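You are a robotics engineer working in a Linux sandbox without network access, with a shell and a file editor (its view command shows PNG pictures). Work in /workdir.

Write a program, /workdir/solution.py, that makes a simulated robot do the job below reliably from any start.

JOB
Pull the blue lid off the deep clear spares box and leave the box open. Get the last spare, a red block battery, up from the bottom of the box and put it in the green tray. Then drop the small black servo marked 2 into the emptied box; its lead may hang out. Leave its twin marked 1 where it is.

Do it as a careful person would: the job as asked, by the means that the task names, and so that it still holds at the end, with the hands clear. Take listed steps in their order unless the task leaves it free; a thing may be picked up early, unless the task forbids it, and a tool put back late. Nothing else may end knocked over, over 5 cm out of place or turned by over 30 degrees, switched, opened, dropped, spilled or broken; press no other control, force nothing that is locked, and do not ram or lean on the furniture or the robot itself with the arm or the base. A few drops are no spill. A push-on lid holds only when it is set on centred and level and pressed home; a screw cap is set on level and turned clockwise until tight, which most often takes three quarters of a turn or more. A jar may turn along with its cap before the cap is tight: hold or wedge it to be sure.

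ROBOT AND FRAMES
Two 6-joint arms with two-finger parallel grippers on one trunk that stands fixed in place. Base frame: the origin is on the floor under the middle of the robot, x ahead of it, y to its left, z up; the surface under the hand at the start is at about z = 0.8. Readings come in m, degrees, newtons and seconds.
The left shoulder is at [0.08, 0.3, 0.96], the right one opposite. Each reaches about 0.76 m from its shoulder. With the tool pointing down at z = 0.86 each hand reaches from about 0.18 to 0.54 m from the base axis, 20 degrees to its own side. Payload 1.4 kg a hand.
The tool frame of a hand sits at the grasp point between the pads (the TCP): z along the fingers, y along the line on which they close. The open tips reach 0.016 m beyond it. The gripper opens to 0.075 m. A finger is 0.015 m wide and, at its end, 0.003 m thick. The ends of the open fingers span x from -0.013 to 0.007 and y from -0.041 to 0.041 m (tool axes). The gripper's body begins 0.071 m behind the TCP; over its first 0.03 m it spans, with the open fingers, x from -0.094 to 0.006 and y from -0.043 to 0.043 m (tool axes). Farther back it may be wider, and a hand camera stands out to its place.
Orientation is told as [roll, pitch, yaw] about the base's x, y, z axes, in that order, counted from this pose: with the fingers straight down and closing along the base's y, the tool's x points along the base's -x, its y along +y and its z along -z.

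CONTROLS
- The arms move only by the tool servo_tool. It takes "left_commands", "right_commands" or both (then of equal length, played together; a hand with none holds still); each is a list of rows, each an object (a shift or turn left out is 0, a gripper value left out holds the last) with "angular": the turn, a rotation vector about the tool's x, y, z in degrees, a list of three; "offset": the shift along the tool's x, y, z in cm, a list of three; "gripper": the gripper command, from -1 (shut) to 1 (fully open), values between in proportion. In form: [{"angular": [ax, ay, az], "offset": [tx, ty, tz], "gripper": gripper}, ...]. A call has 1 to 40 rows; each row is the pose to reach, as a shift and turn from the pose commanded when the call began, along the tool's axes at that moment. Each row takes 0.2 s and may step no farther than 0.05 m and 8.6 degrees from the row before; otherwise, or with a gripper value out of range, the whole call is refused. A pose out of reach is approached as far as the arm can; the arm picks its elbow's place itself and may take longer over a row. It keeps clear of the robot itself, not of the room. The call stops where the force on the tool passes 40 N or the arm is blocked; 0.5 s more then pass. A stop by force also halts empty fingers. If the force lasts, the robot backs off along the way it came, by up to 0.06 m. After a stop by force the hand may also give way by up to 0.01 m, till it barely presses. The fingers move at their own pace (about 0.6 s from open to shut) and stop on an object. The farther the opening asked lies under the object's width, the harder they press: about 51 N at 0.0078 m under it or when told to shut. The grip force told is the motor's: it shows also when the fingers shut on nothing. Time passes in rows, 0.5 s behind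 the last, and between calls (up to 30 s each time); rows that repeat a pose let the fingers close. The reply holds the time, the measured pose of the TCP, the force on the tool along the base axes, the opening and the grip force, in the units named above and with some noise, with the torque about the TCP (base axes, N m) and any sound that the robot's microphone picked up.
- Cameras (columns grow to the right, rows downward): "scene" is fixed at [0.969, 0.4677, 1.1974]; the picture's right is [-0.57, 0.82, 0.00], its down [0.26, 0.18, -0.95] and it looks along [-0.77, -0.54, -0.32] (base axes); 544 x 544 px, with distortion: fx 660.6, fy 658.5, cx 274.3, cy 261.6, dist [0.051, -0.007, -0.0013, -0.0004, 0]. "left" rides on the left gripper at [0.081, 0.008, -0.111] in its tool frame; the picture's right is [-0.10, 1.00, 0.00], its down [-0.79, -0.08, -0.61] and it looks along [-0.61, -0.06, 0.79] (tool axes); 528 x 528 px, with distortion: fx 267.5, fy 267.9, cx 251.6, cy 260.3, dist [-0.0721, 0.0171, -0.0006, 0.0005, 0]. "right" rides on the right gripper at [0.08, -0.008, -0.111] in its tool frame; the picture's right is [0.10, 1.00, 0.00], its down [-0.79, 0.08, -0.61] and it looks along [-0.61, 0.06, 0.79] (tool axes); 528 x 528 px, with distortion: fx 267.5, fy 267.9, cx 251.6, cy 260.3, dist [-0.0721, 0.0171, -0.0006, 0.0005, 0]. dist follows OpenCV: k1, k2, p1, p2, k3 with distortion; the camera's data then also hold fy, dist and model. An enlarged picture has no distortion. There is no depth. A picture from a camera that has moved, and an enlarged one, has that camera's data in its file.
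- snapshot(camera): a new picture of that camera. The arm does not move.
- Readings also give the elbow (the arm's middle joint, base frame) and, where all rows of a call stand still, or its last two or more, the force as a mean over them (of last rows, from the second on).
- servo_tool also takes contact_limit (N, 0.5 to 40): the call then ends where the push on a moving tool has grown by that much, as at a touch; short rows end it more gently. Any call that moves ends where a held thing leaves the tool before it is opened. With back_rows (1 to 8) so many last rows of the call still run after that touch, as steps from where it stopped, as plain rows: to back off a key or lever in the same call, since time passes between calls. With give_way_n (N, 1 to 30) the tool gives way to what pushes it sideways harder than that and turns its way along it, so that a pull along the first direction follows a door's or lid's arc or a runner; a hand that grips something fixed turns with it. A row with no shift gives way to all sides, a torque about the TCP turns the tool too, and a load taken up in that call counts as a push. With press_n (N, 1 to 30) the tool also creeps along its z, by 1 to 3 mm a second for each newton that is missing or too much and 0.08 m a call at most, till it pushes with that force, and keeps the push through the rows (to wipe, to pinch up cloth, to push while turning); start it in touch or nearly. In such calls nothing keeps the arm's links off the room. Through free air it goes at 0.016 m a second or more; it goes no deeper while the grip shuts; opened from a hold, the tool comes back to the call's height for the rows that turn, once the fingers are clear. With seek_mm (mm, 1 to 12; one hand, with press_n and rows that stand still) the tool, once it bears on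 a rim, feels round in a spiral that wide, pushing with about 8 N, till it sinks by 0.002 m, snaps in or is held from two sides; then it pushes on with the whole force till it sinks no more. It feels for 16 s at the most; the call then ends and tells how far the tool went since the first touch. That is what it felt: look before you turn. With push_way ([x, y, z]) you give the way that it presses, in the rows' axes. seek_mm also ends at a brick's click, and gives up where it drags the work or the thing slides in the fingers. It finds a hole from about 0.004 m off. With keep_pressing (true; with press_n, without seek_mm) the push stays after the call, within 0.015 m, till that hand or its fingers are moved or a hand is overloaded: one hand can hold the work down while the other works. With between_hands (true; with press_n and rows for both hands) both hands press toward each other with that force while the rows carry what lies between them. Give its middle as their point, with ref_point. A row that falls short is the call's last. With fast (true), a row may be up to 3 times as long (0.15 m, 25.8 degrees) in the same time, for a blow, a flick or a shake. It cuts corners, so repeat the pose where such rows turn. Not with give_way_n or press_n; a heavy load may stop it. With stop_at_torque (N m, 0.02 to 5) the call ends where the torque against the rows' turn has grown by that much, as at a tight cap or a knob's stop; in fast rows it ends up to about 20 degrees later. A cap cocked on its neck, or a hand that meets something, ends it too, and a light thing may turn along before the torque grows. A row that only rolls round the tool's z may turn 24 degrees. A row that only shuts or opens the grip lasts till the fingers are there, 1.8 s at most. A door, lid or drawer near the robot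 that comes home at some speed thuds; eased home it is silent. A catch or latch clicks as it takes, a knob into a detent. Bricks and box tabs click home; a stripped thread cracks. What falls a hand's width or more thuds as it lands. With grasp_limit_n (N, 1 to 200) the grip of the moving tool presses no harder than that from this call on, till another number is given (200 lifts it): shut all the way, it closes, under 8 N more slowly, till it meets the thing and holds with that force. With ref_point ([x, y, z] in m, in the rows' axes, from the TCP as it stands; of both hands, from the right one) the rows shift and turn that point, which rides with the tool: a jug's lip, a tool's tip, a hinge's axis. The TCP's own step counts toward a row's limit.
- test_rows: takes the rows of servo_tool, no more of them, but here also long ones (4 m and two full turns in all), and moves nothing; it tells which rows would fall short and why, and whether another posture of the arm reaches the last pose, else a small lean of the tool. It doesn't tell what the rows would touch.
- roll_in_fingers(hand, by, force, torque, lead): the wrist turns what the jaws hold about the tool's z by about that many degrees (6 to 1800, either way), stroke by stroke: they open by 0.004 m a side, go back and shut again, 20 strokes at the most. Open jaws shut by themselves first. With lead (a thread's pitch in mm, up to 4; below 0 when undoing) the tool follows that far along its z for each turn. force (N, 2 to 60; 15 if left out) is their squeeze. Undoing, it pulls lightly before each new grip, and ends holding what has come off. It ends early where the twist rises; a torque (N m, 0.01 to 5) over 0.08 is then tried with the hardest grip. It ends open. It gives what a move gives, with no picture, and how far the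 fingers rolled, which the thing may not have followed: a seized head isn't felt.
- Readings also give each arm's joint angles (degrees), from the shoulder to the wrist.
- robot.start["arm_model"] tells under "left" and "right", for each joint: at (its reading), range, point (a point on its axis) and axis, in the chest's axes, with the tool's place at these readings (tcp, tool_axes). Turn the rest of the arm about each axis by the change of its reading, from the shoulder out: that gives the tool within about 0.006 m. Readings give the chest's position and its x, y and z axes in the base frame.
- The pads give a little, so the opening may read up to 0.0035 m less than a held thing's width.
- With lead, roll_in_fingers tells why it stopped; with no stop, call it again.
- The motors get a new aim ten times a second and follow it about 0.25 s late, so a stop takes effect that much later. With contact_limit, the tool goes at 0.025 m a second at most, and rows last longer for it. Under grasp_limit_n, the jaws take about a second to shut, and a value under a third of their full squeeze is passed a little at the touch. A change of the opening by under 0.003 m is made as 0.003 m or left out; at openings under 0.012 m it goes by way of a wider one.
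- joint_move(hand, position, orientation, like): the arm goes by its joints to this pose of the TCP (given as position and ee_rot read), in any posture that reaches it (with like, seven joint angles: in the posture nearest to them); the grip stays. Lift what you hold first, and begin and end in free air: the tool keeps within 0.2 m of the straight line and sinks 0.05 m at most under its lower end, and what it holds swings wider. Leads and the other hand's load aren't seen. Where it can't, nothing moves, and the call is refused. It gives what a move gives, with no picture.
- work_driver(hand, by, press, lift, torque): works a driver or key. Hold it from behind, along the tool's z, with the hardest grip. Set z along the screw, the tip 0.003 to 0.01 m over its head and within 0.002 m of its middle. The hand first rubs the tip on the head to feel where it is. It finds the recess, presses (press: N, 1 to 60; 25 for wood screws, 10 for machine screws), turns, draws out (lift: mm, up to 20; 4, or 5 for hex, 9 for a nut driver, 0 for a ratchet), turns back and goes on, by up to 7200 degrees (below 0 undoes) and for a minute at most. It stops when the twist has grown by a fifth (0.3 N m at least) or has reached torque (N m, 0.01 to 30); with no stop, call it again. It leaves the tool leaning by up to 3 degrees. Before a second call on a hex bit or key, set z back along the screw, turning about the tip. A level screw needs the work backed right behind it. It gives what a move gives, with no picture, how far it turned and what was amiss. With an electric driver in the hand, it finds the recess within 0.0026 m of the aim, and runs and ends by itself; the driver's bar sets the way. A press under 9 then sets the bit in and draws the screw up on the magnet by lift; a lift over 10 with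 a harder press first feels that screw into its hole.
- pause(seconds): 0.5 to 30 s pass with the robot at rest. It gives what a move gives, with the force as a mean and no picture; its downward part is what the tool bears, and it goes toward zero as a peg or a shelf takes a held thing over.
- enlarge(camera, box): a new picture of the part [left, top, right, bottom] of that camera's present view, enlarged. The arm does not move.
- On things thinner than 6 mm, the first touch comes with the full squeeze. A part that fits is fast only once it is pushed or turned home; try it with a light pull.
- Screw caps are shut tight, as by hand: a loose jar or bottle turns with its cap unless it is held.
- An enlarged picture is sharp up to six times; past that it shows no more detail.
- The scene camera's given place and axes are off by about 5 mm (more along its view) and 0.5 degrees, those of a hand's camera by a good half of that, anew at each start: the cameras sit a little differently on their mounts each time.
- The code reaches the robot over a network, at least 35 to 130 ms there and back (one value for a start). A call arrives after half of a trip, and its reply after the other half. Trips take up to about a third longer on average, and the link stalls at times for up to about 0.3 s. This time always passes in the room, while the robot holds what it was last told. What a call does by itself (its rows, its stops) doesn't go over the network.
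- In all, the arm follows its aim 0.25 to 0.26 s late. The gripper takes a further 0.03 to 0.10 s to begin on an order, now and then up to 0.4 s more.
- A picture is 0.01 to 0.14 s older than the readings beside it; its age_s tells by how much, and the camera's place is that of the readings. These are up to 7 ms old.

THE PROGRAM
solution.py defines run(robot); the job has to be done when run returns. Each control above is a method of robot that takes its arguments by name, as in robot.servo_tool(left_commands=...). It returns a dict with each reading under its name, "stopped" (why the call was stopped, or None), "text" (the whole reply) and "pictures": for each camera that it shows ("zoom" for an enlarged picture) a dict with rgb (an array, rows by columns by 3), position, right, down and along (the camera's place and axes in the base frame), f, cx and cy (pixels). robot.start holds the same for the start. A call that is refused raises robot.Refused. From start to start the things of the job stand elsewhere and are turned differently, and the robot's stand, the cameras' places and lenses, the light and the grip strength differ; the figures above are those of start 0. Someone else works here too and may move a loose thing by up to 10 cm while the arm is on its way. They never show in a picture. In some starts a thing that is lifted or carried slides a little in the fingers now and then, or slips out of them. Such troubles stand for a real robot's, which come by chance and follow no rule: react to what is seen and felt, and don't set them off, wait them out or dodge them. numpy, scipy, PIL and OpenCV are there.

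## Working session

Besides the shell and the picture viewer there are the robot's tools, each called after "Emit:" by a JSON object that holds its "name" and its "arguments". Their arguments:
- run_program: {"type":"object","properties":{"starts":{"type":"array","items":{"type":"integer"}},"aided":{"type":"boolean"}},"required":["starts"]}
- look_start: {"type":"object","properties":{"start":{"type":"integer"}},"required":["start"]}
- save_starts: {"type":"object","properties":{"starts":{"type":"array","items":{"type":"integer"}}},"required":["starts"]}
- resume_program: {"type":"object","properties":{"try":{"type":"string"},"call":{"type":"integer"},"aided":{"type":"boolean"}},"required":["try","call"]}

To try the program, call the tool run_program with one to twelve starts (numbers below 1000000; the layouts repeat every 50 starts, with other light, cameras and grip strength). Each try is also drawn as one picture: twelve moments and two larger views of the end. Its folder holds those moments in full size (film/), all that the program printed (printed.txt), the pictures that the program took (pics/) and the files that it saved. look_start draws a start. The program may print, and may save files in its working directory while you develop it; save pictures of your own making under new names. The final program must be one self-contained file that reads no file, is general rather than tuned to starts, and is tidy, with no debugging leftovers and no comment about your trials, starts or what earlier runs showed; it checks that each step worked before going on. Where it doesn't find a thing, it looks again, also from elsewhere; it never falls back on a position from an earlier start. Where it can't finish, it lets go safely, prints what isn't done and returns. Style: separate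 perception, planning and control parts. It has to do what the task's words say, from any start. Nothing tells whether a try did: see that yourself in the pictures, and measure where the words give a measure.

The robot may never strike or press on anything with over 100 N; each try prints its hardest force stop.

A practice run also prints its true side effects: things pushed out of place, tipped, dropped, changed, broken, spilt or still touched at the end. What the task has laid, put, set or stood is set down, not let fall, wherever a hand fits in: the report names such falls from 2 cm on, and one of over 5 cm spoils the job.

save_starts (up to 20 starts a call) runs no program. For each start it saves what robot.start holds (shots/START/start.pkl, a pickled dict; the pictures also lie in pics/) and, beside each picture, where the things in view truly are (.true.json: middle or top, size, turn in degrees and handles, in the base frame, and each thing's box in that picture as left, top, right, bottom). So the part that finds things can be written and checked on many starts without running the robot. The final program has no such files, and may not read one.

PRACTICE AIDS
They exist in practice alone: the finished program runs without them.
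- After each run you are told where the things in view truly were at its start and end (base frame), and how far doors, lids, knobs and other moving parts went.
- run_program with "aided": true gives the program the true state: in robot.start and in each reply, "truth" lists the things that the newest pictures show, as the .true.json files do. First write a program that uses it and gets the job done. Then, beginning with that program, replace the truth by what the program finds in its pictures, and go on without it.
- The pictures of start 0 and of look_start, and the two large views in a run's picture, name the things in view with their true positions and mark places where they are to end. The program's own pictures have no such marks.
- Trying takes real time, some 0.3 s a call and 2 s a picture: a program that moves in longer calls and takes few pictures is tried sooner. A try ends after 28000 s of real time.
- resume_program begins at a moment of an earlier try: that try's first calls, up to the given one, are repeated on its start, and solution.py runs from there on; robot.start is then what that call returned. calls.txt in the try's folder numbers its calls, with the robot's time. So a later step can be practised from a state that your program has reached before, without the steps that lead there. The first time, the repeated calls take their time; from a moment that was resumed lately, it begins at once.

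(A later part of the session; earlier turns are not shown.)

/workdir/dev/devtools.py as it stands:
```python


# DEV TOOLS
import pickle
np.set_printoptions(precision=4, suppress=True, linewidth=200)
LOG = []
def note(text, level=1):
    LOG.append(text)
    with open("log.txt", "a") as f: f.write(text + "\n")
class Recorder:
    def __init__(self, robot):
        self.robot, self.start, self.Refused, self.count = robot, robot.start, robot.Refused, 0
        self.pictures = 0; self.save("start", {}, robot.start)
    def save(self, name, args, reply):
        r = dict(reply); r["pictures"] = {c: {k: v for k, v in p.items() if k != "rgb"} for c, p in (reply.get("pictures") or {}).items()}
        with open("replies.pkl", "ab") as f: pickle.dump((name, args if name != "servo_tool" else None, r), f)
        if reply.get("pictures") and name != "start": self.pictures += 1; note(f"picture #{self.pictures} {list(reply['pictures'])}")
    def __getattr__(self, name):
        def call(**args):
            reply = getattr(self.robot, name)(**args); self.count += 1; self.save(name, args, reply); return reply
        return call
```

```bash
cd /workdir && ls && wc -l src/* dev/* && cat build.sh && cat src/1_geometry.py
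```

```text
__pycache__
build.sh
dev
pics
runs
shots
solution.py
src
start0
tmp
   279 src/1_geometry.py
   501 src/2_perception.py
   136 src/3_planning.py
   113 src/4_control.py
   186 src/5_job.py
    80 dev/base.py
    15 dev/col.py
    14 dev/col2.py
   122 dev/core.py
    21 dev/devtools.py
    24 dev/e1.py
    16 dev/e10.py
    14 dev/e11.py
    15 dev/e2.py
    30 dev/e3.py
    13 dev/e4.py
    16 dev/e5.py
    24 dev/e6.py
    17 dev/e7.py
    36 dev/e8.py
    22 dev/e9.py
    24 dev/j1.py
    23 dev/j2.py
    35 dev/lib.py
     9 dev/mont.py
    21 dev/omap.py
    21 dev/ov.py
    20 dev/p1.py
    22 dev/p2.py
    13 dev/p20.py
    18 dev/p21.py
    16 dev/p22.py
    19 dev/p23.py
    34 dev/p24.py
    26 dev/p3.py
    32 dev/p4.py
    20 dev/p5.py
    19 dev/p6.py
    35 dev/p7.py
    12 dev/p8.py
    46 dev/p9.py
    76 dev/sil.py
    11 dev/t1.py
    18 dev/t2.py
     6 dev/t3.py
    13 dev/t4.py
    17 dev/t5.py
    21 dev/t6.py
    12 dev/t7.py
  2333 total
#!/bin/bash
# build.sh dev [job file] | final
cd /workdir
if [ "$1" = final ]; then cat src/1_*.py src/2_*.py src/3_*.py src/4_*.py src/5_*.py | grep -v '# DEV' > solution.py
else cat src/1_*.py dev/devtools.py src/2_*.py src/3_*.py src/4_*.py ${2:-src/5_job.py} > solution.py; fi
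python3 -m py_compile solution.py && wc -l solution.py
"""Open the spares box, put its battery in the tray and put servo 2 in the box.

The parts, in order: geometry, perception, planning, control, the job.
Lengths are in metres and angles in degrees, in the base frame unless a note says otherwise.
A pose is a pair (position, axes); the place of a thing is (x, y, z, yaw, pitch, roll).
"""
import copy
from dataclasses import dataclass
from functools import partial

import cv2
import numpy as np
from scipy import ndimage
from scipy.optimize import least_squares
from scipy.spatial.transform import Rotation

# ======================================================================================
# Geometry
# ======================================================================================

TABLE = 0.8
UP = np.array([0.0, 0.0, 1.0])
FINGERS_DOWN = np.diag([-1.0, 1.0, -1.0])
FULL_OPENING = 0.075
JOINTS = [0, 1, 3, 4, 5, 6]  # the entries of a joint reading that move


def turn(axis, angle):
    """Rotation matrices about a base axis, for one angle or an array of them."""
    i, j = {"x": (1, 2), "y": (2, 0), "z": (0, 1)}[axis]
    angle = np.radians(angle)
    matrix = np.zeros(np.shape(angle) + (3, 3))
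    matrix[..., 3 - i - j, 3 - i - j] = 1
    matrix[..., i, i] = matrix[..., j, j] = np.cos(angle)
    matrix[..., j, i] = np.sin(angle)
    matrix[..., i, j] = -np.sin(angle)
    return matrix


def attitude(heading, tilt, roll=0.0):
    """Tool axes for fingers that lean from straight down toward a heading, then roll."""
    return turn("z", heading) @ turn("y", -np.asarray(tilt)) @ FINGERS_DOWN @ turn("z", roll)


def rotate(axes, vector):
    return np.einsum("...ij,...j->...i", axes, vector)


def inverse(axes):
    return np.swapaxes(axes, -1, -2)


def rotation_vector(axes):
    return Rotation.from_matrix(axes).as_rotvec(degrees=True)


def from_rotation_vector(vector):
    return Rotation.from_rotvec(vector, degrees=True).as_matrix()


def norm(vectors):
    return np.linalg.norm(vectors, axis=-1)


def bearing(vector):
    return np.degrees(np.arctan2(vector[..., 1], vector[..., 0]))


def wrap(angle, period=360):
    return (angle + period / 2) % period - period / 2


def combinations(*ranges):
    """Every combination of the given values, as one flat array for each range."""
    return [a.ravel() for a in np.meshgrid(*[np.asarray(r, float) for r in ranges], indexing="ij")]


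def shifted(pose, shift):
    return pose[0] + shift, pose[1]


def straight_path(start, end, steps):
    """Evenly spaced poses from just after one pose up to another."""
    share = np.arange(1, steps + 1)[:, None] / steps
    swing = rotation_vector(start[1].T @ end[1])
    return start[0] + share * (end[0] - start[0]), start[1] @ from_rotation_vector(share * swing)


def subdivided(corners, parts):
    """Points along a closed line, so many to each of its sides."""
    share = (np.arange(parts)[:, None] + 0.5) / parts
    sides = np.roll(corners, -1, axis=0) - corners
    return (corners[:, None] + share * sides[:, None]).reshape(-1, corners.shape[1])


def ring(half, radius, z, steps=8):
    """Points round a rectangle with rounded corners."""
    points = []
    for quarter, side in enumerate([(1, 1), (-1, 1), (-1, -1), (1, -1)]):
        angle = np.linspace(0, np.pi / 2, steps) + quarter * np.pi / 2
        centre = (np.asarray(half) - radius) * side
        points.append(centre + radius * np.c_[np.cos(angle), np.sin(angle)])
    return np.c_[np.vstack(points), np.full(4 * steps, z)]


@dataclass(frozen=True)
class Shape:
    """A block or an open vessel with rounded corners, its long side along its own x."""

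    half: tuple  # half length and half width at the top
    radius: float
    height: float
    taper: float = 0.0  # how much the half sizes shrink toward the bottom
    bevel: float = 0.0  # radius of the top edge
    wall: float = 0.0  # wall thickness of a vessel; none for a block
    floor: float = 0.0

    def hull(self):
        half = np.array(self.half)
        rings = [ring(half - self.taper, self.radius, 0.0)]
        for angle in np.radians([0, 30, 60, 90] if self.bevel else [0]):
            inset = self.bevel * (1 - np.cos(angle))
            z = self.height - self.bevel * (1 - np.sin(angle))
            rings.append(ring(half - inset, self.radius - inset, z))
        return np.vstack(rings)

    def skin(self):
        """Points all round the bottom and the top edge."""
        edge = subdivided(ring(self.half, self.radius, 0.0, 3), 3)
        return np.vstack([edge, edge + self.height * UP])

    def beside(self, points):
        """Signed distance of points from the side wall, seen from above."""
        depth = np.clip(1 - points[..., 2] / self.height, 0, 1)
        over = np.abs(points[..., :2]) - self.half + self.radius + self.taper * depth[..., None]
        return norm(np.maximum(over, 0)) + np.minimum(over.max(-1), 0) - self.radius

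    def distance(self, points):
        side, above = self.beside(points), points[..., 2] - self.height
        gap = np.abs(side + self.wall / 2) - self.wall / 2 if self.wall else side
        gap = np.where((gap > 0) & (above > 0), np.hypot(gap, above), np.maximum(gap, above))
        return np.where(side < 0, np.minimum(gap, points[..., 2] - self.floor), gap)


class Body:
    """A shape at a place."""

    def __init__(self, shape, place):
        self.shape, self.place = shape, np.array(place, float)
        self.position, self.yaw = self.place[:3], self.place[3]
        self.axes = turn("z", place[3]) @ turn("y", place[4]) @ turn("x", place[5])
        self.middle = self.to_base([0, 0, shape.height / 2])

    def to_base(self, points):
        return self.position + np.asarray(points, float) @ self.axes.T

    def to_own(self, points):
        return (np.asarray(points, float) - self.position) @ self.axes

    def pose_to_base(self, pose):
        return self.to_base(pose[0]), self.axes @ pose[1]

    def pose_to_own(self, pose):
        return self.to_own(pose[0]), self.axes.T @ pose[1]

    def beside(self, points):
        return self.shape.beside(self.to_own(points))

    def distance(self, points):
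        return self.shape.distance(self.to_own(points))


BOX = Shape((0.081, 0.045), 0.026, 0.061, taper=0.008, wall=0.005, floor=0.004)
LID = Shape((0.085, 0.049), 0.030, 0.017, bevel=0.003)
LID_SEAT = 0.051  # height of the lid's lower edge on the shut box
LID_RECESS = 0.010  # height of the lid's sunken middle over its lower edge
LID_RIM = 0.006  # how far the raised rim lies inside the lid's edge
TRAY = Shape((0.075, 0.050), 0.008, 0.0215, taper=0.002, wall=0.006, floor=0.003)
BATTERY_SHAPES = [Shape((0.013, 0.0088), 0.002, 0.046),  # upright, flat and on edge
                  Shape((0.023, 0.013), 0.001, 0.0175), Shape((0.023, 0.0088), 0.001, 0.026)]
SERVO = Shape((0.0113, 0.012), 0.001, 0.012)  # x runs along its label, toward the teal end
ROBOT_BAR = Body(Shape((0.15, 0.4), 0.001, 0.11), (0, 0, TABLE, 0, 0, 0))

PAD = np.array([0.0, 0.0, 0.006])  # the middle between the ends of the pads, in tool axes
CAMERA_HOUSING = np.array([0.087, 0.008, -0.122])  # of the left hand; the right one mirrors it


def finger_points(opening):
    """Points on the outside of both fingers, in tool axes."""
    points = []
    for z in (0.016, 0.008, 0.0, -0.012, -0.024, -0.036, -0.05):
        front = -0.005 - 0.93 * (0.016 - z)
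        thickness = np.interp(z, (-0.05, -0.012, 0.016), (0.027, 0.0075, 0.0028))
        for x, share in ((0.007, 0), (0.007, 1), (front / 2, 0.8), (front, 0), (front, 0.5)):
            points += [(x, side * (opening / 2 + share * thickness), z) for side in (-1, 1)]
    return np.array(points)


def camera_points(hand):
    centre = CAMERA_HOUSING * [1, 1 if hand == "left" else -1, 1]
    corners = np.array(combinations(*[(-0.011, 0, 0.011)] * 3)).T @ turn("y", -37.6).T
    stalk = np.linspace([0.0, 0.0, -0.12], centre, 5)
    return np.vstack([centre + corners, stalk])


def hand_points(hand, opening):
    """Points on the outside of a whole hand up to its wrist, in tool axes."""
    body = np.array(combinations((-0.097, -0.045, 0.007), (-0.045, 0, 0.045), (-0.052, -0.09))).T
    wrist = np.array(combinations((-0.08, -0.01), (-0.035, 0.035), (-0.14, -0.2))).T
    return np.vstack([finger_points(opening), body, wrist, camera_points(hand)])


def carried(pose, points):
    """Points given in tool axes, in the base frame, for one pose or an array of poses."""
    return np.asarray(pose[0])[..., None, :] + points @ inverse(pose[1])


class Kinematics:
    """One arm: a turret, three pitch joints in one plane, and a two-joint wrist."""

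    def __init__(self, start, hand):
        model = start["arm_model"][hand]
        at = np.array(model["at"], float)[JOINTS]
        point = np.array(model["point"], float)[JOINTS] + start["chest position"]
        roll_axis = np.array(model["axis"][6], float)
        tcp = np.array(model["tcp"], float) + start["chest position"]
        axes = Rotation.from_matrix(np.array(model["tool_axes"]).T).as_matrix()
        cross = point[5] + roll_axis * ((point[4] - point[5]) @ roll_axis)
        self.side = 1 if hand == "left" else -1  # the right arm's joints mirror the left's
        self.limits = np.array(model["range"], float)[JOINTS]
        self.base = point[0] * [1, 1, 0]
        self.cross = axes.T @ (cross - tcp)  # where the wrist's two axes meet, in tool axes
        plane = ((np.vstack([point[1:4], cross]) - self.base) @ turn("z", -self.side * at[0]))[:, [2, 0]]
        links = np.diff(plane, axis=0)
        self.shoulder, self.lengths = plane[0], norm(links)
        self.zero = wrap(bearing(links) - np.cumsum(at[1:4]))
        self.straight_elbow = self.zero[0] - self.zero[1]

    def forward(self, joints):
        joints = np.asarray(joints, float)
        pitch = np.cumsum(joints[..., 1:4], axis=-1)
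        slope = np.radians(pitch + self.zero)
        height = self.shoulder[0] + np.cos(slope) @ self.lengths
        reach = self.shoulder[1] + np.sin(slope) @ self.lengths
        turret = turn("z", -self.side * joints[..., 0])
        wrist = turn("x", self.side * (joints[..., 4] - 90)) @ turn("z", self.side * joints[..., 5])
        axes = turret @ turn("y", pitch[..., 2] - 180) @ wrist @ FINGERS_DOWN
        cross = self.base + rotate(turret, np.stack([reach, 0 * reach, height], axis=-1))
        return cross - axes @ self.cross, axes

    def solve(self, pose):
        """Joint angles with the elbow up; out of reach, the elbow reads straighter than straight."""
        position, axes = pose
        cross = position + axes @ self.cross - self.base
        heading = bearing(cross)
        wrist = turn("z", -heading) @ axes @ FINGERS_DOWN
        pitch = 180 + np.degrees(np.arctan2(wrist[..., 0, 2], wrist[..., 2, 2]))
        sway = -np.degrees(np.arcsin(np.clip(wrist[..., 1, 2], -1, 1)))
        roll = np.degrees(np.arctan2(wrist[..., 1, 0], wrist[..., 1, 1]))
        upper, fore, last = self.lengths
        slope = np.radians(pitch + self.zero[2])
        rise = cross[..., 2] - self.shoulder[0] - last * np.cos(slope)
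        reach = norm(cross[..., :2]) - self.shoulder[1] - last * np.sin(slope)
        cosine = (rise ** 2 + reach ** 2 - upper ** 2 - fore ** 2) / (2 * upper * fore)
        bend = np.arccos(np.clip(cosine, -1, 1))
        lean = np.arctan2(reach, rise) - np.arctan2(fore * np.sin(bend), upper + fore * np.cos(bend))
        shoulder = np.degrees(lean) - self.zero[0]
        elbow = np.degrees(bend - np.sqrt(2 * np.maximum(cosine - 1, 0))) + self.straight_elbow
        return np.stack([-self.side * heading, wrap(shoulder), elbow, wrap(pitch - shoulder - elbow),
                         90 + self.side * sway, self.side * roll], axis=-1)

    def fit(self, joints, pose):
        """The joint angles that agree best with a joint reading and a finer pose reading."""
        positions, axes = self.forward(joints + np.vstack([np.zeros(6), 0.01 * np.eye(6)]))
        miss = np.c_[(positions - pose[0]) / 0.0001, rotation_vector(axes @ pose[1].T) / 0.15]
        slopes = np.vstack([(miss[1:] - miss[0]).T / 0.01, np.eye(6) / 0.15])
        return joints - np.linalg.lstsq(slopes, np.r_[miss[0], np.zeros(6)], rcond=None)[0]
```

```bash
cd /workdir && cat src/2_perception.py | head -420
```

```text
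# ======================================================================================
# Perception
# ======================================================================================

WOOD = np.array([163.0, 148.0, 125.0])  # the table's colour in a balanced picture
HAND_FOCUS = 267.0  # misfits are told in pixels of a hand camera
JOINT_SLACK = np.full(6, 0.25)  # what a joint's reading error changes from posture to posture
STEADY, MOVED, MISSED = "steady", "moved", "missed"


class Belief:
    """A joint Gaussian estimate of named groups of unknowns."""

    def __init__(self):
        self.mean, self.covariance, self.index = np.zeros(0), np.zeros((0, 0)), {}

    def __getitem__(self, name):
        return self.mean[self.index[name]]

    def spread(self, name):
        return np.sqrt(np.diag(self.covariance)[self.index[name]])

    def reset(self, name, mean, covariance):
        if name not in self.index:
            self.index[name] = len(self.mean) + np.arange(len(mean))
            self.mean = np.pad(self.mean, (0, len(mean)))
            self.covariance = np.pad(self.covariance, (0, len(mean)))
        i = self.index[name]
        self.mean[i] = mean
        self.covariance[i, :] = self.covariance[:, i] = 0
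        self.covariance[np.ix_(i, i)] = covariance

    def loosen(self, name, spread, keep=1.0):
        i = self.index[name]
        self.mean[i] *= keep
        self.covariance[i, :] *= keep
        self.covariance[:, i] *= keep
        self.covariance[i, i] += np.square(spread)

    def update(self, names, residuals):
        """Takes in residuals in pixels, a function of the named groups; outliers weigh little.

        Returns the residuals that remain and how many variances the estimate had to move.
        """
        i = np.concatenate([self.index[name] for name in names])
        cuts = np.cumsum([len(self.index[name]) for name in names])[:-1]
        prior = self.covariance[np.ix_(i, i)] + 1e-14 * np.eye(len(i))
        root, unit, shift = np.linalg.cholesky(prior), np.eye(len(i)), np.zeros(len(i))

        def misses(at):
            return residuals(*np.split(self.mean[i] + root @ at, cuts))

        for scale in (30, 8, 3, 1.2, 0.8, 0.8, 0.8):
            miss = misses(shift)
            slopes = np.array([misses(shift + 1e-3 * step) - miss for step in unit]).T / 1e-3
            weight = min(1, 14 / len(miss)) * 5 / scale / (1 + (miss / scale) ** 2)
            information = slopes.T @ (slopes * weight[:, None]) + unit
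            shift = shift - np.linalg.solve(information, slopes.T @ (weight * miss) + shift)
        miss, gain = misses(shift), self.covariance[:, i] @ np.linalg.inv(prior)
        self.mean = self.mean + gain @ root @ shift
        self.covariance += gain @ (root @ np.linalg.inv(information) @ root.T - prior) @ gain.T
        return miss, float(shift @ shift)


def sample(image, pixels):
    return ndimage.map_coordinates(image, [pixels[..., 1], pixels[..., 0]], order=1, mode="nearest")


def pinhole(pose, points):
    """Where points lie on the unit image plane of a camera."""
    seen = (np.asarray(points, float) - pose[0]) @ pose[1]
    return seen[..., :2] / np.maximum(seen[..., 2:], 0.005)


def outside_hull(corners, points):
    """Signed distance of flat points from the convex hull of some corners."""
    hull = corners[cv2.convexHull(corners.astype(np.float32), returnPoints=False).ravel()]
    sides = np.roll(hull, -1, axis=0) - hull
    normals = sides[:, ::-1] * [1, -1] / np.maximum(norm(sides), 1e-12)[:, None]
    return (points @ normals.T - np.sum(hull * normals, axis=1)).max(axis=1)


class View:
    """A picture, its lens, and its camera's pose as a function of some unknowns."""

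    def __init__(self, picture, gains, unknowns, place_camera):
        self.rgb = np.clip(picture["rgb"] * gains, 0, 255).astype(np.float32)
        self.size = np.array(self.rgb.shape[1::-1])
        self.focus = np.array([picture["f"], picture.get("fy", picture["f"])])
        self.centre = np.array([picture["cx"], picture["cy"]])
        self.bend = np.zeros(5) if picture.get("dist") is None else np.array(picture["dist"], float)
        self.unknowns, self.place_camera = unknowns, place_camera
        self.pose = None

    def aim(self, belief):
        self.pose = self.place_camera(*[belief[name] for name in self.unknowns])
        return self

    def project(self, points, pose=None):
        x, y = np.moveaxis(np.clip(pinhole(pose or self.pose, points), -2, 2), -1, 0)
        k1, k2, p1, p2, _ = self.bend
        r2 = x * x + y * y
        radial = 1 + k1 * r2 + k2 * r2 * r2
        bent = np.stack([x * radial + 2 * p1 * x * y + p2 * (r2 + 2 * x * x),
                         y * radial + p1 * (r2 + 2 * y * y) + 2 * p2 * x * y], axis=-1)
        return bent * self.focus + self.centre

    def unbend(self, pixels):
        flat = ((np.asarray(pixels, float) - self.centre) / self.focus).reshape(-1, 1, 2)
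        return cv2.undistortPointsIter(flat, np.eye(3), self.bend, None, None, (3, 20, 1e-9))[:, 0]

    def on_level(self, pixels, z):
        """Where the rays through some pixels meet a level plane."""
        rays = np.insert(self.unbend(pixels), 2, 1, axis=1) @ self.pose[1].T
        return self.pose[0] + rays * (z - self.pose[0][2]) / np.minimum(rays[:, 2:], -0.02)

    def holds(self, pixels, border=1):
        return np.all((pixels >= border) & (pixels <= self.size - 1 - border), axis=-1)

    def smooth(self, sigma=0.8):
        return cv2.GaussianBlur(self.rgb, (0, 0), sigma)

    def colours(self):
        """Hue in degrees, saturation from 0 to 1 and value from 0 to 255."""
        return np.moveaxis(cv2.cvtColor(self.smooth(), cv2.COLOR_RGB2HSV), -1, 0)


def told_pose(picture):
    axes = np.array([picture["right"], picture["down"], picture["along"]], float).T
    return np.array(picture["position"], float), Rotation.from_matrix(axes).as_matrix()


def white_balance(picture):
    """Gains that give the table its usual colour in this camera."""
    view = View(picture, 1.0, [], None)
    table = np.array(combinations(np.arange(0.33, 0.62, 0.01), np.arange(-0.5, 0.5, 0.01), [TABLE])).T
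    pixels = view.project(table, told_pose(picture))
    column, row = pixels[view.holds(pixels)].round().astype(int).T
    red, green, blue = colours = view.smooth(1.5)[row, column].T
    wooden = (red > 1.08 * blue) & (red < 2.2 * blue) & (red > 0.95 * green) & (green > 50)
    return WOOD / np.median(colours[:, wooden], axis=1) if wooden.sum() > 100 else np.ones(3)


def camera_seat(picture, hand):
    """A hand camera's pose in tool axes, corrected by where it sees the open fingertips."""
    side = 1 if hand == "left" else -1
    along, right = np.array([-0.6091, -0.0596 * side, 0.7908]), np.array([-0.0975 * side, 0.9952, 0])
    axes = Rotation.from_matrix(np.c_[right, np.cross(along, right), along]).as_matrix()
    position = np.array([0.080, 0.0077 * side, -0.1118])
    view = View(picture, 1.0, [], None)
    brightness = cv2.GaussianBlur(np.log(view.rgb.max(axis=2) + 15), (0, 0), 0.7)
    slope = [cv2.Sobel(brightness, cv2.CV_32F, *order) / 8 for order in ((1, 0), (0, 1))]
    profile = np.array([[0.007, 0.0075, -0.014], [0.007, 0.0028, 0.013], [0.007, 0, 0.013],
                        [-0.0035, 0, 0.013], [-0.0345, 0, -0.014]]) + [0, FULL_OPENING / 2, 0]
    fingers = {sign: profile * [1, sign, 1] for sign in (-1, 1)}
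    tips = np.array([finger[2] for finger in fingers.values()])
    for span, step in ((20, 1.0), (2, 0.2), (0.6, 0.1)):
        shifts = np.array(combinations(*[np.arange(-span, span + step / 2, step)] * 2)).T
        seen = []
        for sign, finger in fingers.items():
            corners, score = view.project(finger, (position, axes)), 0
            for a, b in zip(corners[:-1], corners[1:]):
                count = int(np.ceil(norm(b - a)))
                pixels = a + (b - a) * (np.arange(count)[:, None] + 0.5) / count + shifts[:, None]
                outward = sign * (b - a)[::-1] * [-1, 1] / count
                rise = sum(sample(part, pixels) * share for part, share in zip(slope, outward))
                score = score + np.tanh(rise / 0.3).sum(axis=1)
            seen.append(corners[2] + shifts[np.argmax(score)])
        position = least_squares(lambda at: (view.project(tips, (at, axes)) - seen).ravel(),
                                 position, x_scale=0.001).x
    return position, axes


def patches(mask, least):
    """The connected parts of a mask with at least so many pixels, the largest first."""
    _, labels, stats, _ = cv2.connectedComponentsWithStats(mask.astype(np.uint8))
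    order = 1 + np.argsort(-stats[1:, cv2.CC_STAT_AREA])
    return [labels == i for i in order if stats[i, cv2.CC_STAT_AREA] >= least]


def steepest_fall(strength, pixels, outward):
    """Where an image falls off within one outward step either way of each pixel, and by how much."""
    steps = np.linspace(-1, 1, 17)
    profile = sample(strength, pixels[:, None] + steps[:, None] * outward[:, None])
    fall = np.maximum(-np.diff(profile), 0) ** 3
    shift = fall @ (steps[1:] + steps[:-1]) / 2 / np.maximum(fall.sum(axis=1), 1e-12)
    return pixels + shift[:, None] * outward, profile[:, :8].max(axis=1) - profile[:, -1]


def outward_normals(line):
    """Unit normals of a closed flat line, away from its inside."""
    along = np.roll(line, -1, axis=0) - np.roll(line, 1, axis=0)
    normals = along[:, ::-1] * [1, -1] / np.maximum(norm(along), 1e-12)[:, None]
    return normals * np.sign(np.sum(normals * (line - line.mean(axis=0))))


def edge_near(view, body, line, reach, strength):
    """Like steepest_fall, for a level line in a body's frame and a reach in metres."""
    pixels = view.project(body.to_base(line))
    outside = line + reach * np.insert(outward_normals(line[:, :2]), 2, 0, axis=1)
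    return steepest_fall(strength, pixels, view.project(body.to_base(outside)) - pixels)


@dataclass
class Outline:
    pixels: np.ndarray
    yaw: float = None  # which way the thing points, where its looks tell that


def colour_outlines(view, hues, saturation, channels, least, convex=False):
    """Outlines of the patches in a range of hues, but for where something black may hide them."""
    hue, sat, value = view.colours()
    mask = (np.abs(wrap(hue - np.mean(hues))) < np.ptp(hues) / 2) & (sat > saturation) & (value > 18)
    mask = cv2.morphologyEx(np.uint8(mask), cv2.MORPH_OPEN, np.ones((3, 3)))
    mask = cv2.morphologyEx(mask, cv2.MORPH_CLOSE, np.ones((7, 7))) if convex else mask
    strength, hidden = view.rgb @ np.float32(channels), np.float32((value < 80) & (sat < 0.24))
    outlines = []
    for patch in patches(mask, least)[:3]:
        patch = np.uint8(patch)
        if convex:
            cv2.fillConvexPoly(patch, cv2.convexHull(cv2.findNonZero(patch)), 1)
        line = max(cv2.findContours(patch, cv2.RETR_EXTERNAL, cv2.CHAIN_APPROX_NONE)[0], key=len)[:, 0]
        line = ndimage.gaussian_filter1d(line.astype(float), 2.0, axis=0, mode="wrap")
        line, outward = line[::3], 4 * outward_normals(line)[::3]
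        free = view.holds(line + outward) & (sample(hidden, line + outward) < 0.5)
        if free.sum() >= 15:
            outlines.append(Outline(steepest_fall(strength, line, outward)[0][free]))
    return outlines


def lid_outlines(view):
    return colour_outlines(view, (200, 240), 0.28, (-1, 0, 1), 1500)


def tray_outlines(view):
    return colour_outlines(view, (100, 176), 0.28, (-1, 1, 0), 1500)


def battery_outlines(view):
    return colour_outlines(view, (-16, 14), 0.36, (1, -1, 0), 200, convex=True)


BOX_RIM = ring(BOX.half, BOX.radius, BOX.height - 0.002)


def box_outlines(view):
    """The rim of the clear box, inside which the table looks paler than around it."""
    red, green, blue = np.moveaxis(view.smooth(0.7) + 8, -1, 0)
    paleness = np.log(blue / red)
    plain = np.float32((paleness < 0.15) & (paleness > -0.7) & (green < 1.15 * red) & (green > 55))
    corner, cell = np.array([0.15, -0.55]), 0.002
    spots = np.insert(np.moveaxis(np.indices((300, 550)), 0, -1) * cell + corner, 2, TABLE + BOX_RIM[0, 2], axis=-1)
    pixels = view.project(spots)
    usable = ndimage.binary_erosion(view.holds(pixels) & (sample(plain, pixels) > 0.99), iterations=2)
    slope = np.stack(np.gradient(cv2.GaussianBlur(sample(paleness, pixels), (0, 0), 1.0)), axis=-1)
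    slope = np.float32(slope / np.hypot(norm(slope), 0.012)[..., None] * usable[..., None])
    rim, reach, best = subdivided(ring(BOX.half, BOX.radius, BOX_RIM[0, 2], 2), 12), 48, (0.0, None)
    rim -= np.insert(outward_normals(rim[:, :2]), 2, 0, axis=1) * BOX.beside(rim)[:, None]
    for yaw in range(0, 180, 4):
        line = (rim @ turn("z", yaw).T)[:, :2]
        template = np.zeros((2 * reach + 1, 2 * reach + 1, 2), np.float32)
        np.add.at(template, tuple(np.round(line / cell + reach).astype(int).T), -outward_normals(line) / len(line))
        scores = cv2.matchTemplate(slope, template, cv2.TM_CCORR)
        middle = (np.array(np.unravel_index(np.argmax(scores), scores.shape)) + reach) * cell + corner
        best = max(best, (scores.max(), [*middle, TABLE, yaw, 0, 0]), key=lambda entry: entry[0])
    note(f"box score {best[0]:.2f}")  # DEV
    if best[0] < 0.33:
        return []
    edge, fall = edge_near(view, Body(BOX, best[1]), rim, 0.005, paleness)
    sure = view.holds(edge, 4) & (fall > 0.04) & (sample(cv2.erode(plain, np.ones((7, 7))), edge) > 0.99)
    return [Outline(edge[sure], best[1][3])] if sure.sum() >= 15 else []


# A servo's label in the servo's frame; its first part is a white field with the number.
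LABEL_HALF, LABEL_MIDDLE, NUMBER_FIELD = (0.0109, 0.0049), np.array([0.0003, 0.0015, SERVO.height]), 0.008
LABEL = ring(LABEL_HALF, 0.0, 0.0, 1) + LABEL_MIDDLE
NUMBER_STROKES = {  # in millimetres from the middle of the field
    1: [[(-2.0, 2.1), (0.25, 3.1), (0.25, -3.0)], [(-2.0, -3.1), (2.1, -3.1)]],
    2: [[(-1.9, 1.6), (-1.5, 2.6), (-0.1, 3.05), (1.3, 2.6), (1.7, 1.45), (1.2, 0.3), (-0.7, -1.3),
         (-2.0, -3.0), (2.2, -3.0)]],
}


def teal_patches(view):
    """Middle, sides and yaw of each patch on the table that may be the teal part of a label."""
    hue, sat, value = view.colours()
    mask = cv2.morphologyEx(np.uint8((hue > 160) & (hue < 204) & (sat > 0.17) & (value > 35)),
                            cv2.MORPH_CLOSE, np.ones((3, 3)))
    found = []
    for patch in patches(mask, 8)[:20]:
        spots = view.on_level(np.argwhere(patch)[:, ::-1], TABLE + SERVO.height)
        middle, sides, yaw = cv2.minAreaRect(np.float32(1000 * spots[:, :2]))
        if 3 < min(sides) and 7 < max(sides) < 24 and middle[0] < 900:
            found.append((np.append(np.array(middle) / 1000, TABLE + SERVO.height), yaw))
    return found


def read_number(view, servo):
    """How well the field of a servo's label matches each number."""
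    down, right = np.indices((53, 45)) - np.array([26, 22])[:, None, None]
    field = np.stack([right, -down, 0 * down], axis=-1) * 0.0002 + LABEL_MIDDLE
    field[..., 0] += NUMBER_FIELD / 2 - LABEL_HALF[0]
    image, scores = sample(view.rgb[..., 1], view.project(servo.to_base(field))), {}
    for number, strokes in NUMBER_STROKES.items():
        drawing = np.full((43, 33), 255, np.uint8)
        lines = [np.int32(np.round(np.array(stroke) * [5, -5] + [16, 21])) for stroke in strokes]
        cv2.polylines(drawing, lines, False, 0, 6)
        template = cv2.GaussianBlur(np.float32(drawing), (0, 0), 1.5)
        scores[number] = float(cv2.matchTemplate(image, template, cv2.TM_CCOEFF_NORMED).max())
    return scores


def label_outlines(view, number):
    """The outline of the servo label that bears a number."""
    red, green, blue = np.moveaxis(view.smooth(1.0), -1, 0)
    line, outlines = subdivided(LABEL, 14), []
    for middle, yaw in teal_patches(view):
        servos = [Body(SERVO, [*middle - turn("z", way) @ (LABEL_MIDDLE + [NUMBER_FIELD / 2, 0, 0]), way, 0, 0])
                  for way in yaw + np.arange(0, 360, 90)]
        scores, servo = max([(read_number(view, servo), servo) for servo in servos],
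                            key=lambda reading: max(reading[0].values()))
        note(f"label {middle} {scores}")  # DEV
        if scores[number] < max(0.6, scores[3 - number] + 0.15):
            continue
        white = line[:, :1] < LABEL[:, 0].min() + NUMBER_FIELD
        edge = np.where(white, edge_near(view, servo, line, 0.001, blue)[0],
                        edge_near(view, servo, line, 0.001, green + blue - 2 * red)[0])
        if view.holds(edge, 4).all():
            outlines.append(Outline(edge, servo.yaw))
    return outlines


def dark_lumps(view, z):
    """Places, at a given height, of black things about as big as a servo."""
    _, sat, value = view.colours()
    lumps = []
    for patch in patches(cv2.morphologyEx(np.uint8((value < 85) & (sat < 0.4)), cv2.MORPH_CLOSE, np.ones((5, 5))), 60):
        spots = view.on_level(np.argwhere(patch)[:, ::-1], z)
        if all(0.01 < side < 0.06 for side in cv2.minAreaRect(np.float32(spots[:, :2]))[1]):
            lumps.append(spots.mean(axis=0))
    return lumps


class Posture:
    """A way in which a thing may rest, with the points whose outline shows in pictures."""

    def __init__(self, shape, rise=0.0, rise_spread=0.0003, lean_spread=0.1, marks=None):
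        self.shape, self.base = shape, TABLE + rise
        self.marks = shape.hull() if marks is None else marks
        self.spread = np.array([0.05, 0.05, rise_spread, 40, lean_spread, lean_spread])


LID_SHUT = Posture(LID, LID_SEAT)
LID_LYING = Posture(LID)
LID_ASKEW = Posture(LID, 0.035, 0.025, 20.0)
BOX_STANDING = Posture(BOX, marks=BOX_RIM)
SERVO_LYING = Posture(SERVO, marks=LABEL)


class World:
    """What is known of the things on the table and of the errors in the robot's readings."""

    OUTLINES = {"lid": lid_outlines, "tray": tray_outlines, "box": box_outlines, "battery": battery_outlines,
                "servo": partial(label_outlines, number=2), "twin": partial(label_outlines, number=1)}

    def __init__(self, start, kinematics):
        pictures = start["pictures"]
        self.kinematics = kinematics
        self.gains = {camera: white_balance(picture) for camera, picture in pictures.items()}
        self.seats = {hand: camera_seat(pictures[hand], hand) for hand in kinematics}
        self.postures = {"lid": [LID_SHUT], "tray": [Posture(TRAY)], "box": [BOX_STANDING],
                         "battery": [Posture(shape, 0.003, 0.0015) for shape in BATTERY_SHAPES],
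                         "servo": [SERVO_LYING], "twin": [SERVO_LYING]}
        self.known, self.looked_from, self.wide_views = {}, {}, []
        self.belief = Belief()
        self.belief.reset("scene", np.zeros(6), np.diag(np.square([0.005] * 3 + [0.5] * 3)))
        sag = np.array([0, 3, -4, 4, 0, 0])
        for hand in kinematics:
            errors = np.diag(np.square([1, 1, 1.2, 1.2, 2, 4])) + np.outer(sag, sag)
            self.belief.reset(hand, np.zeros(6), errors)
            self.belief.reset(hand + " slack", np.zeros(6), np.diag(JOINT_SLACK ** 2))

    def offsets(self, hand):
        """What has to be added to an arm's joint readings."""
        return self.belief[hand] + self.belief[hand + " slack"]

    def body(self, name):
        return Body(self.known[name].shape, self.belief[name])

    def bodies(self, *left_out):
        return [self.body(name) for name in self.known if name not in left_out]

    def forget(self, name):
        self.known.pop(name, None)

    def expect(self, name, posture, place):
        """Believes a thing to be about where it has been left."""
        self.known[name] = posture
        spread = np.minimum(posture.spread, [0.008, 0.008, 1, 5, 90, 90])
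        self.belief.reset(name, [*place[:2], posture.base, place[3], 0, 0], np.diag(spread ** 2))

    def touched(self, name):
        self.belief.loosen(name, [0.006, 0.006, 0, 4, 0, 0])

    def scene_view(self, picture):
        position, axes = told_pose(picture)

        def place_camera(error):
            return position + error[:3], from_rotation_vector(error[3:]) @ axes

        return View(picture, self.gains["scene"], ["scene"], place_camera).aim(self.belief)

    def hand_view(self, picture, hand, joints):
        """The view of a picture taken at these joint readings."""
        way = norm(joints - self.looked_from.get(hand, joints))
        keep = np.exp(-way / 60) * (0.9 if way > 0.1 else 1)
        self.belief.loosen(hand + " slack", JOINT_SLACK * np.sqrt(1 - keep ** 2), keep)
        self.looked_from[hand] = joints
```

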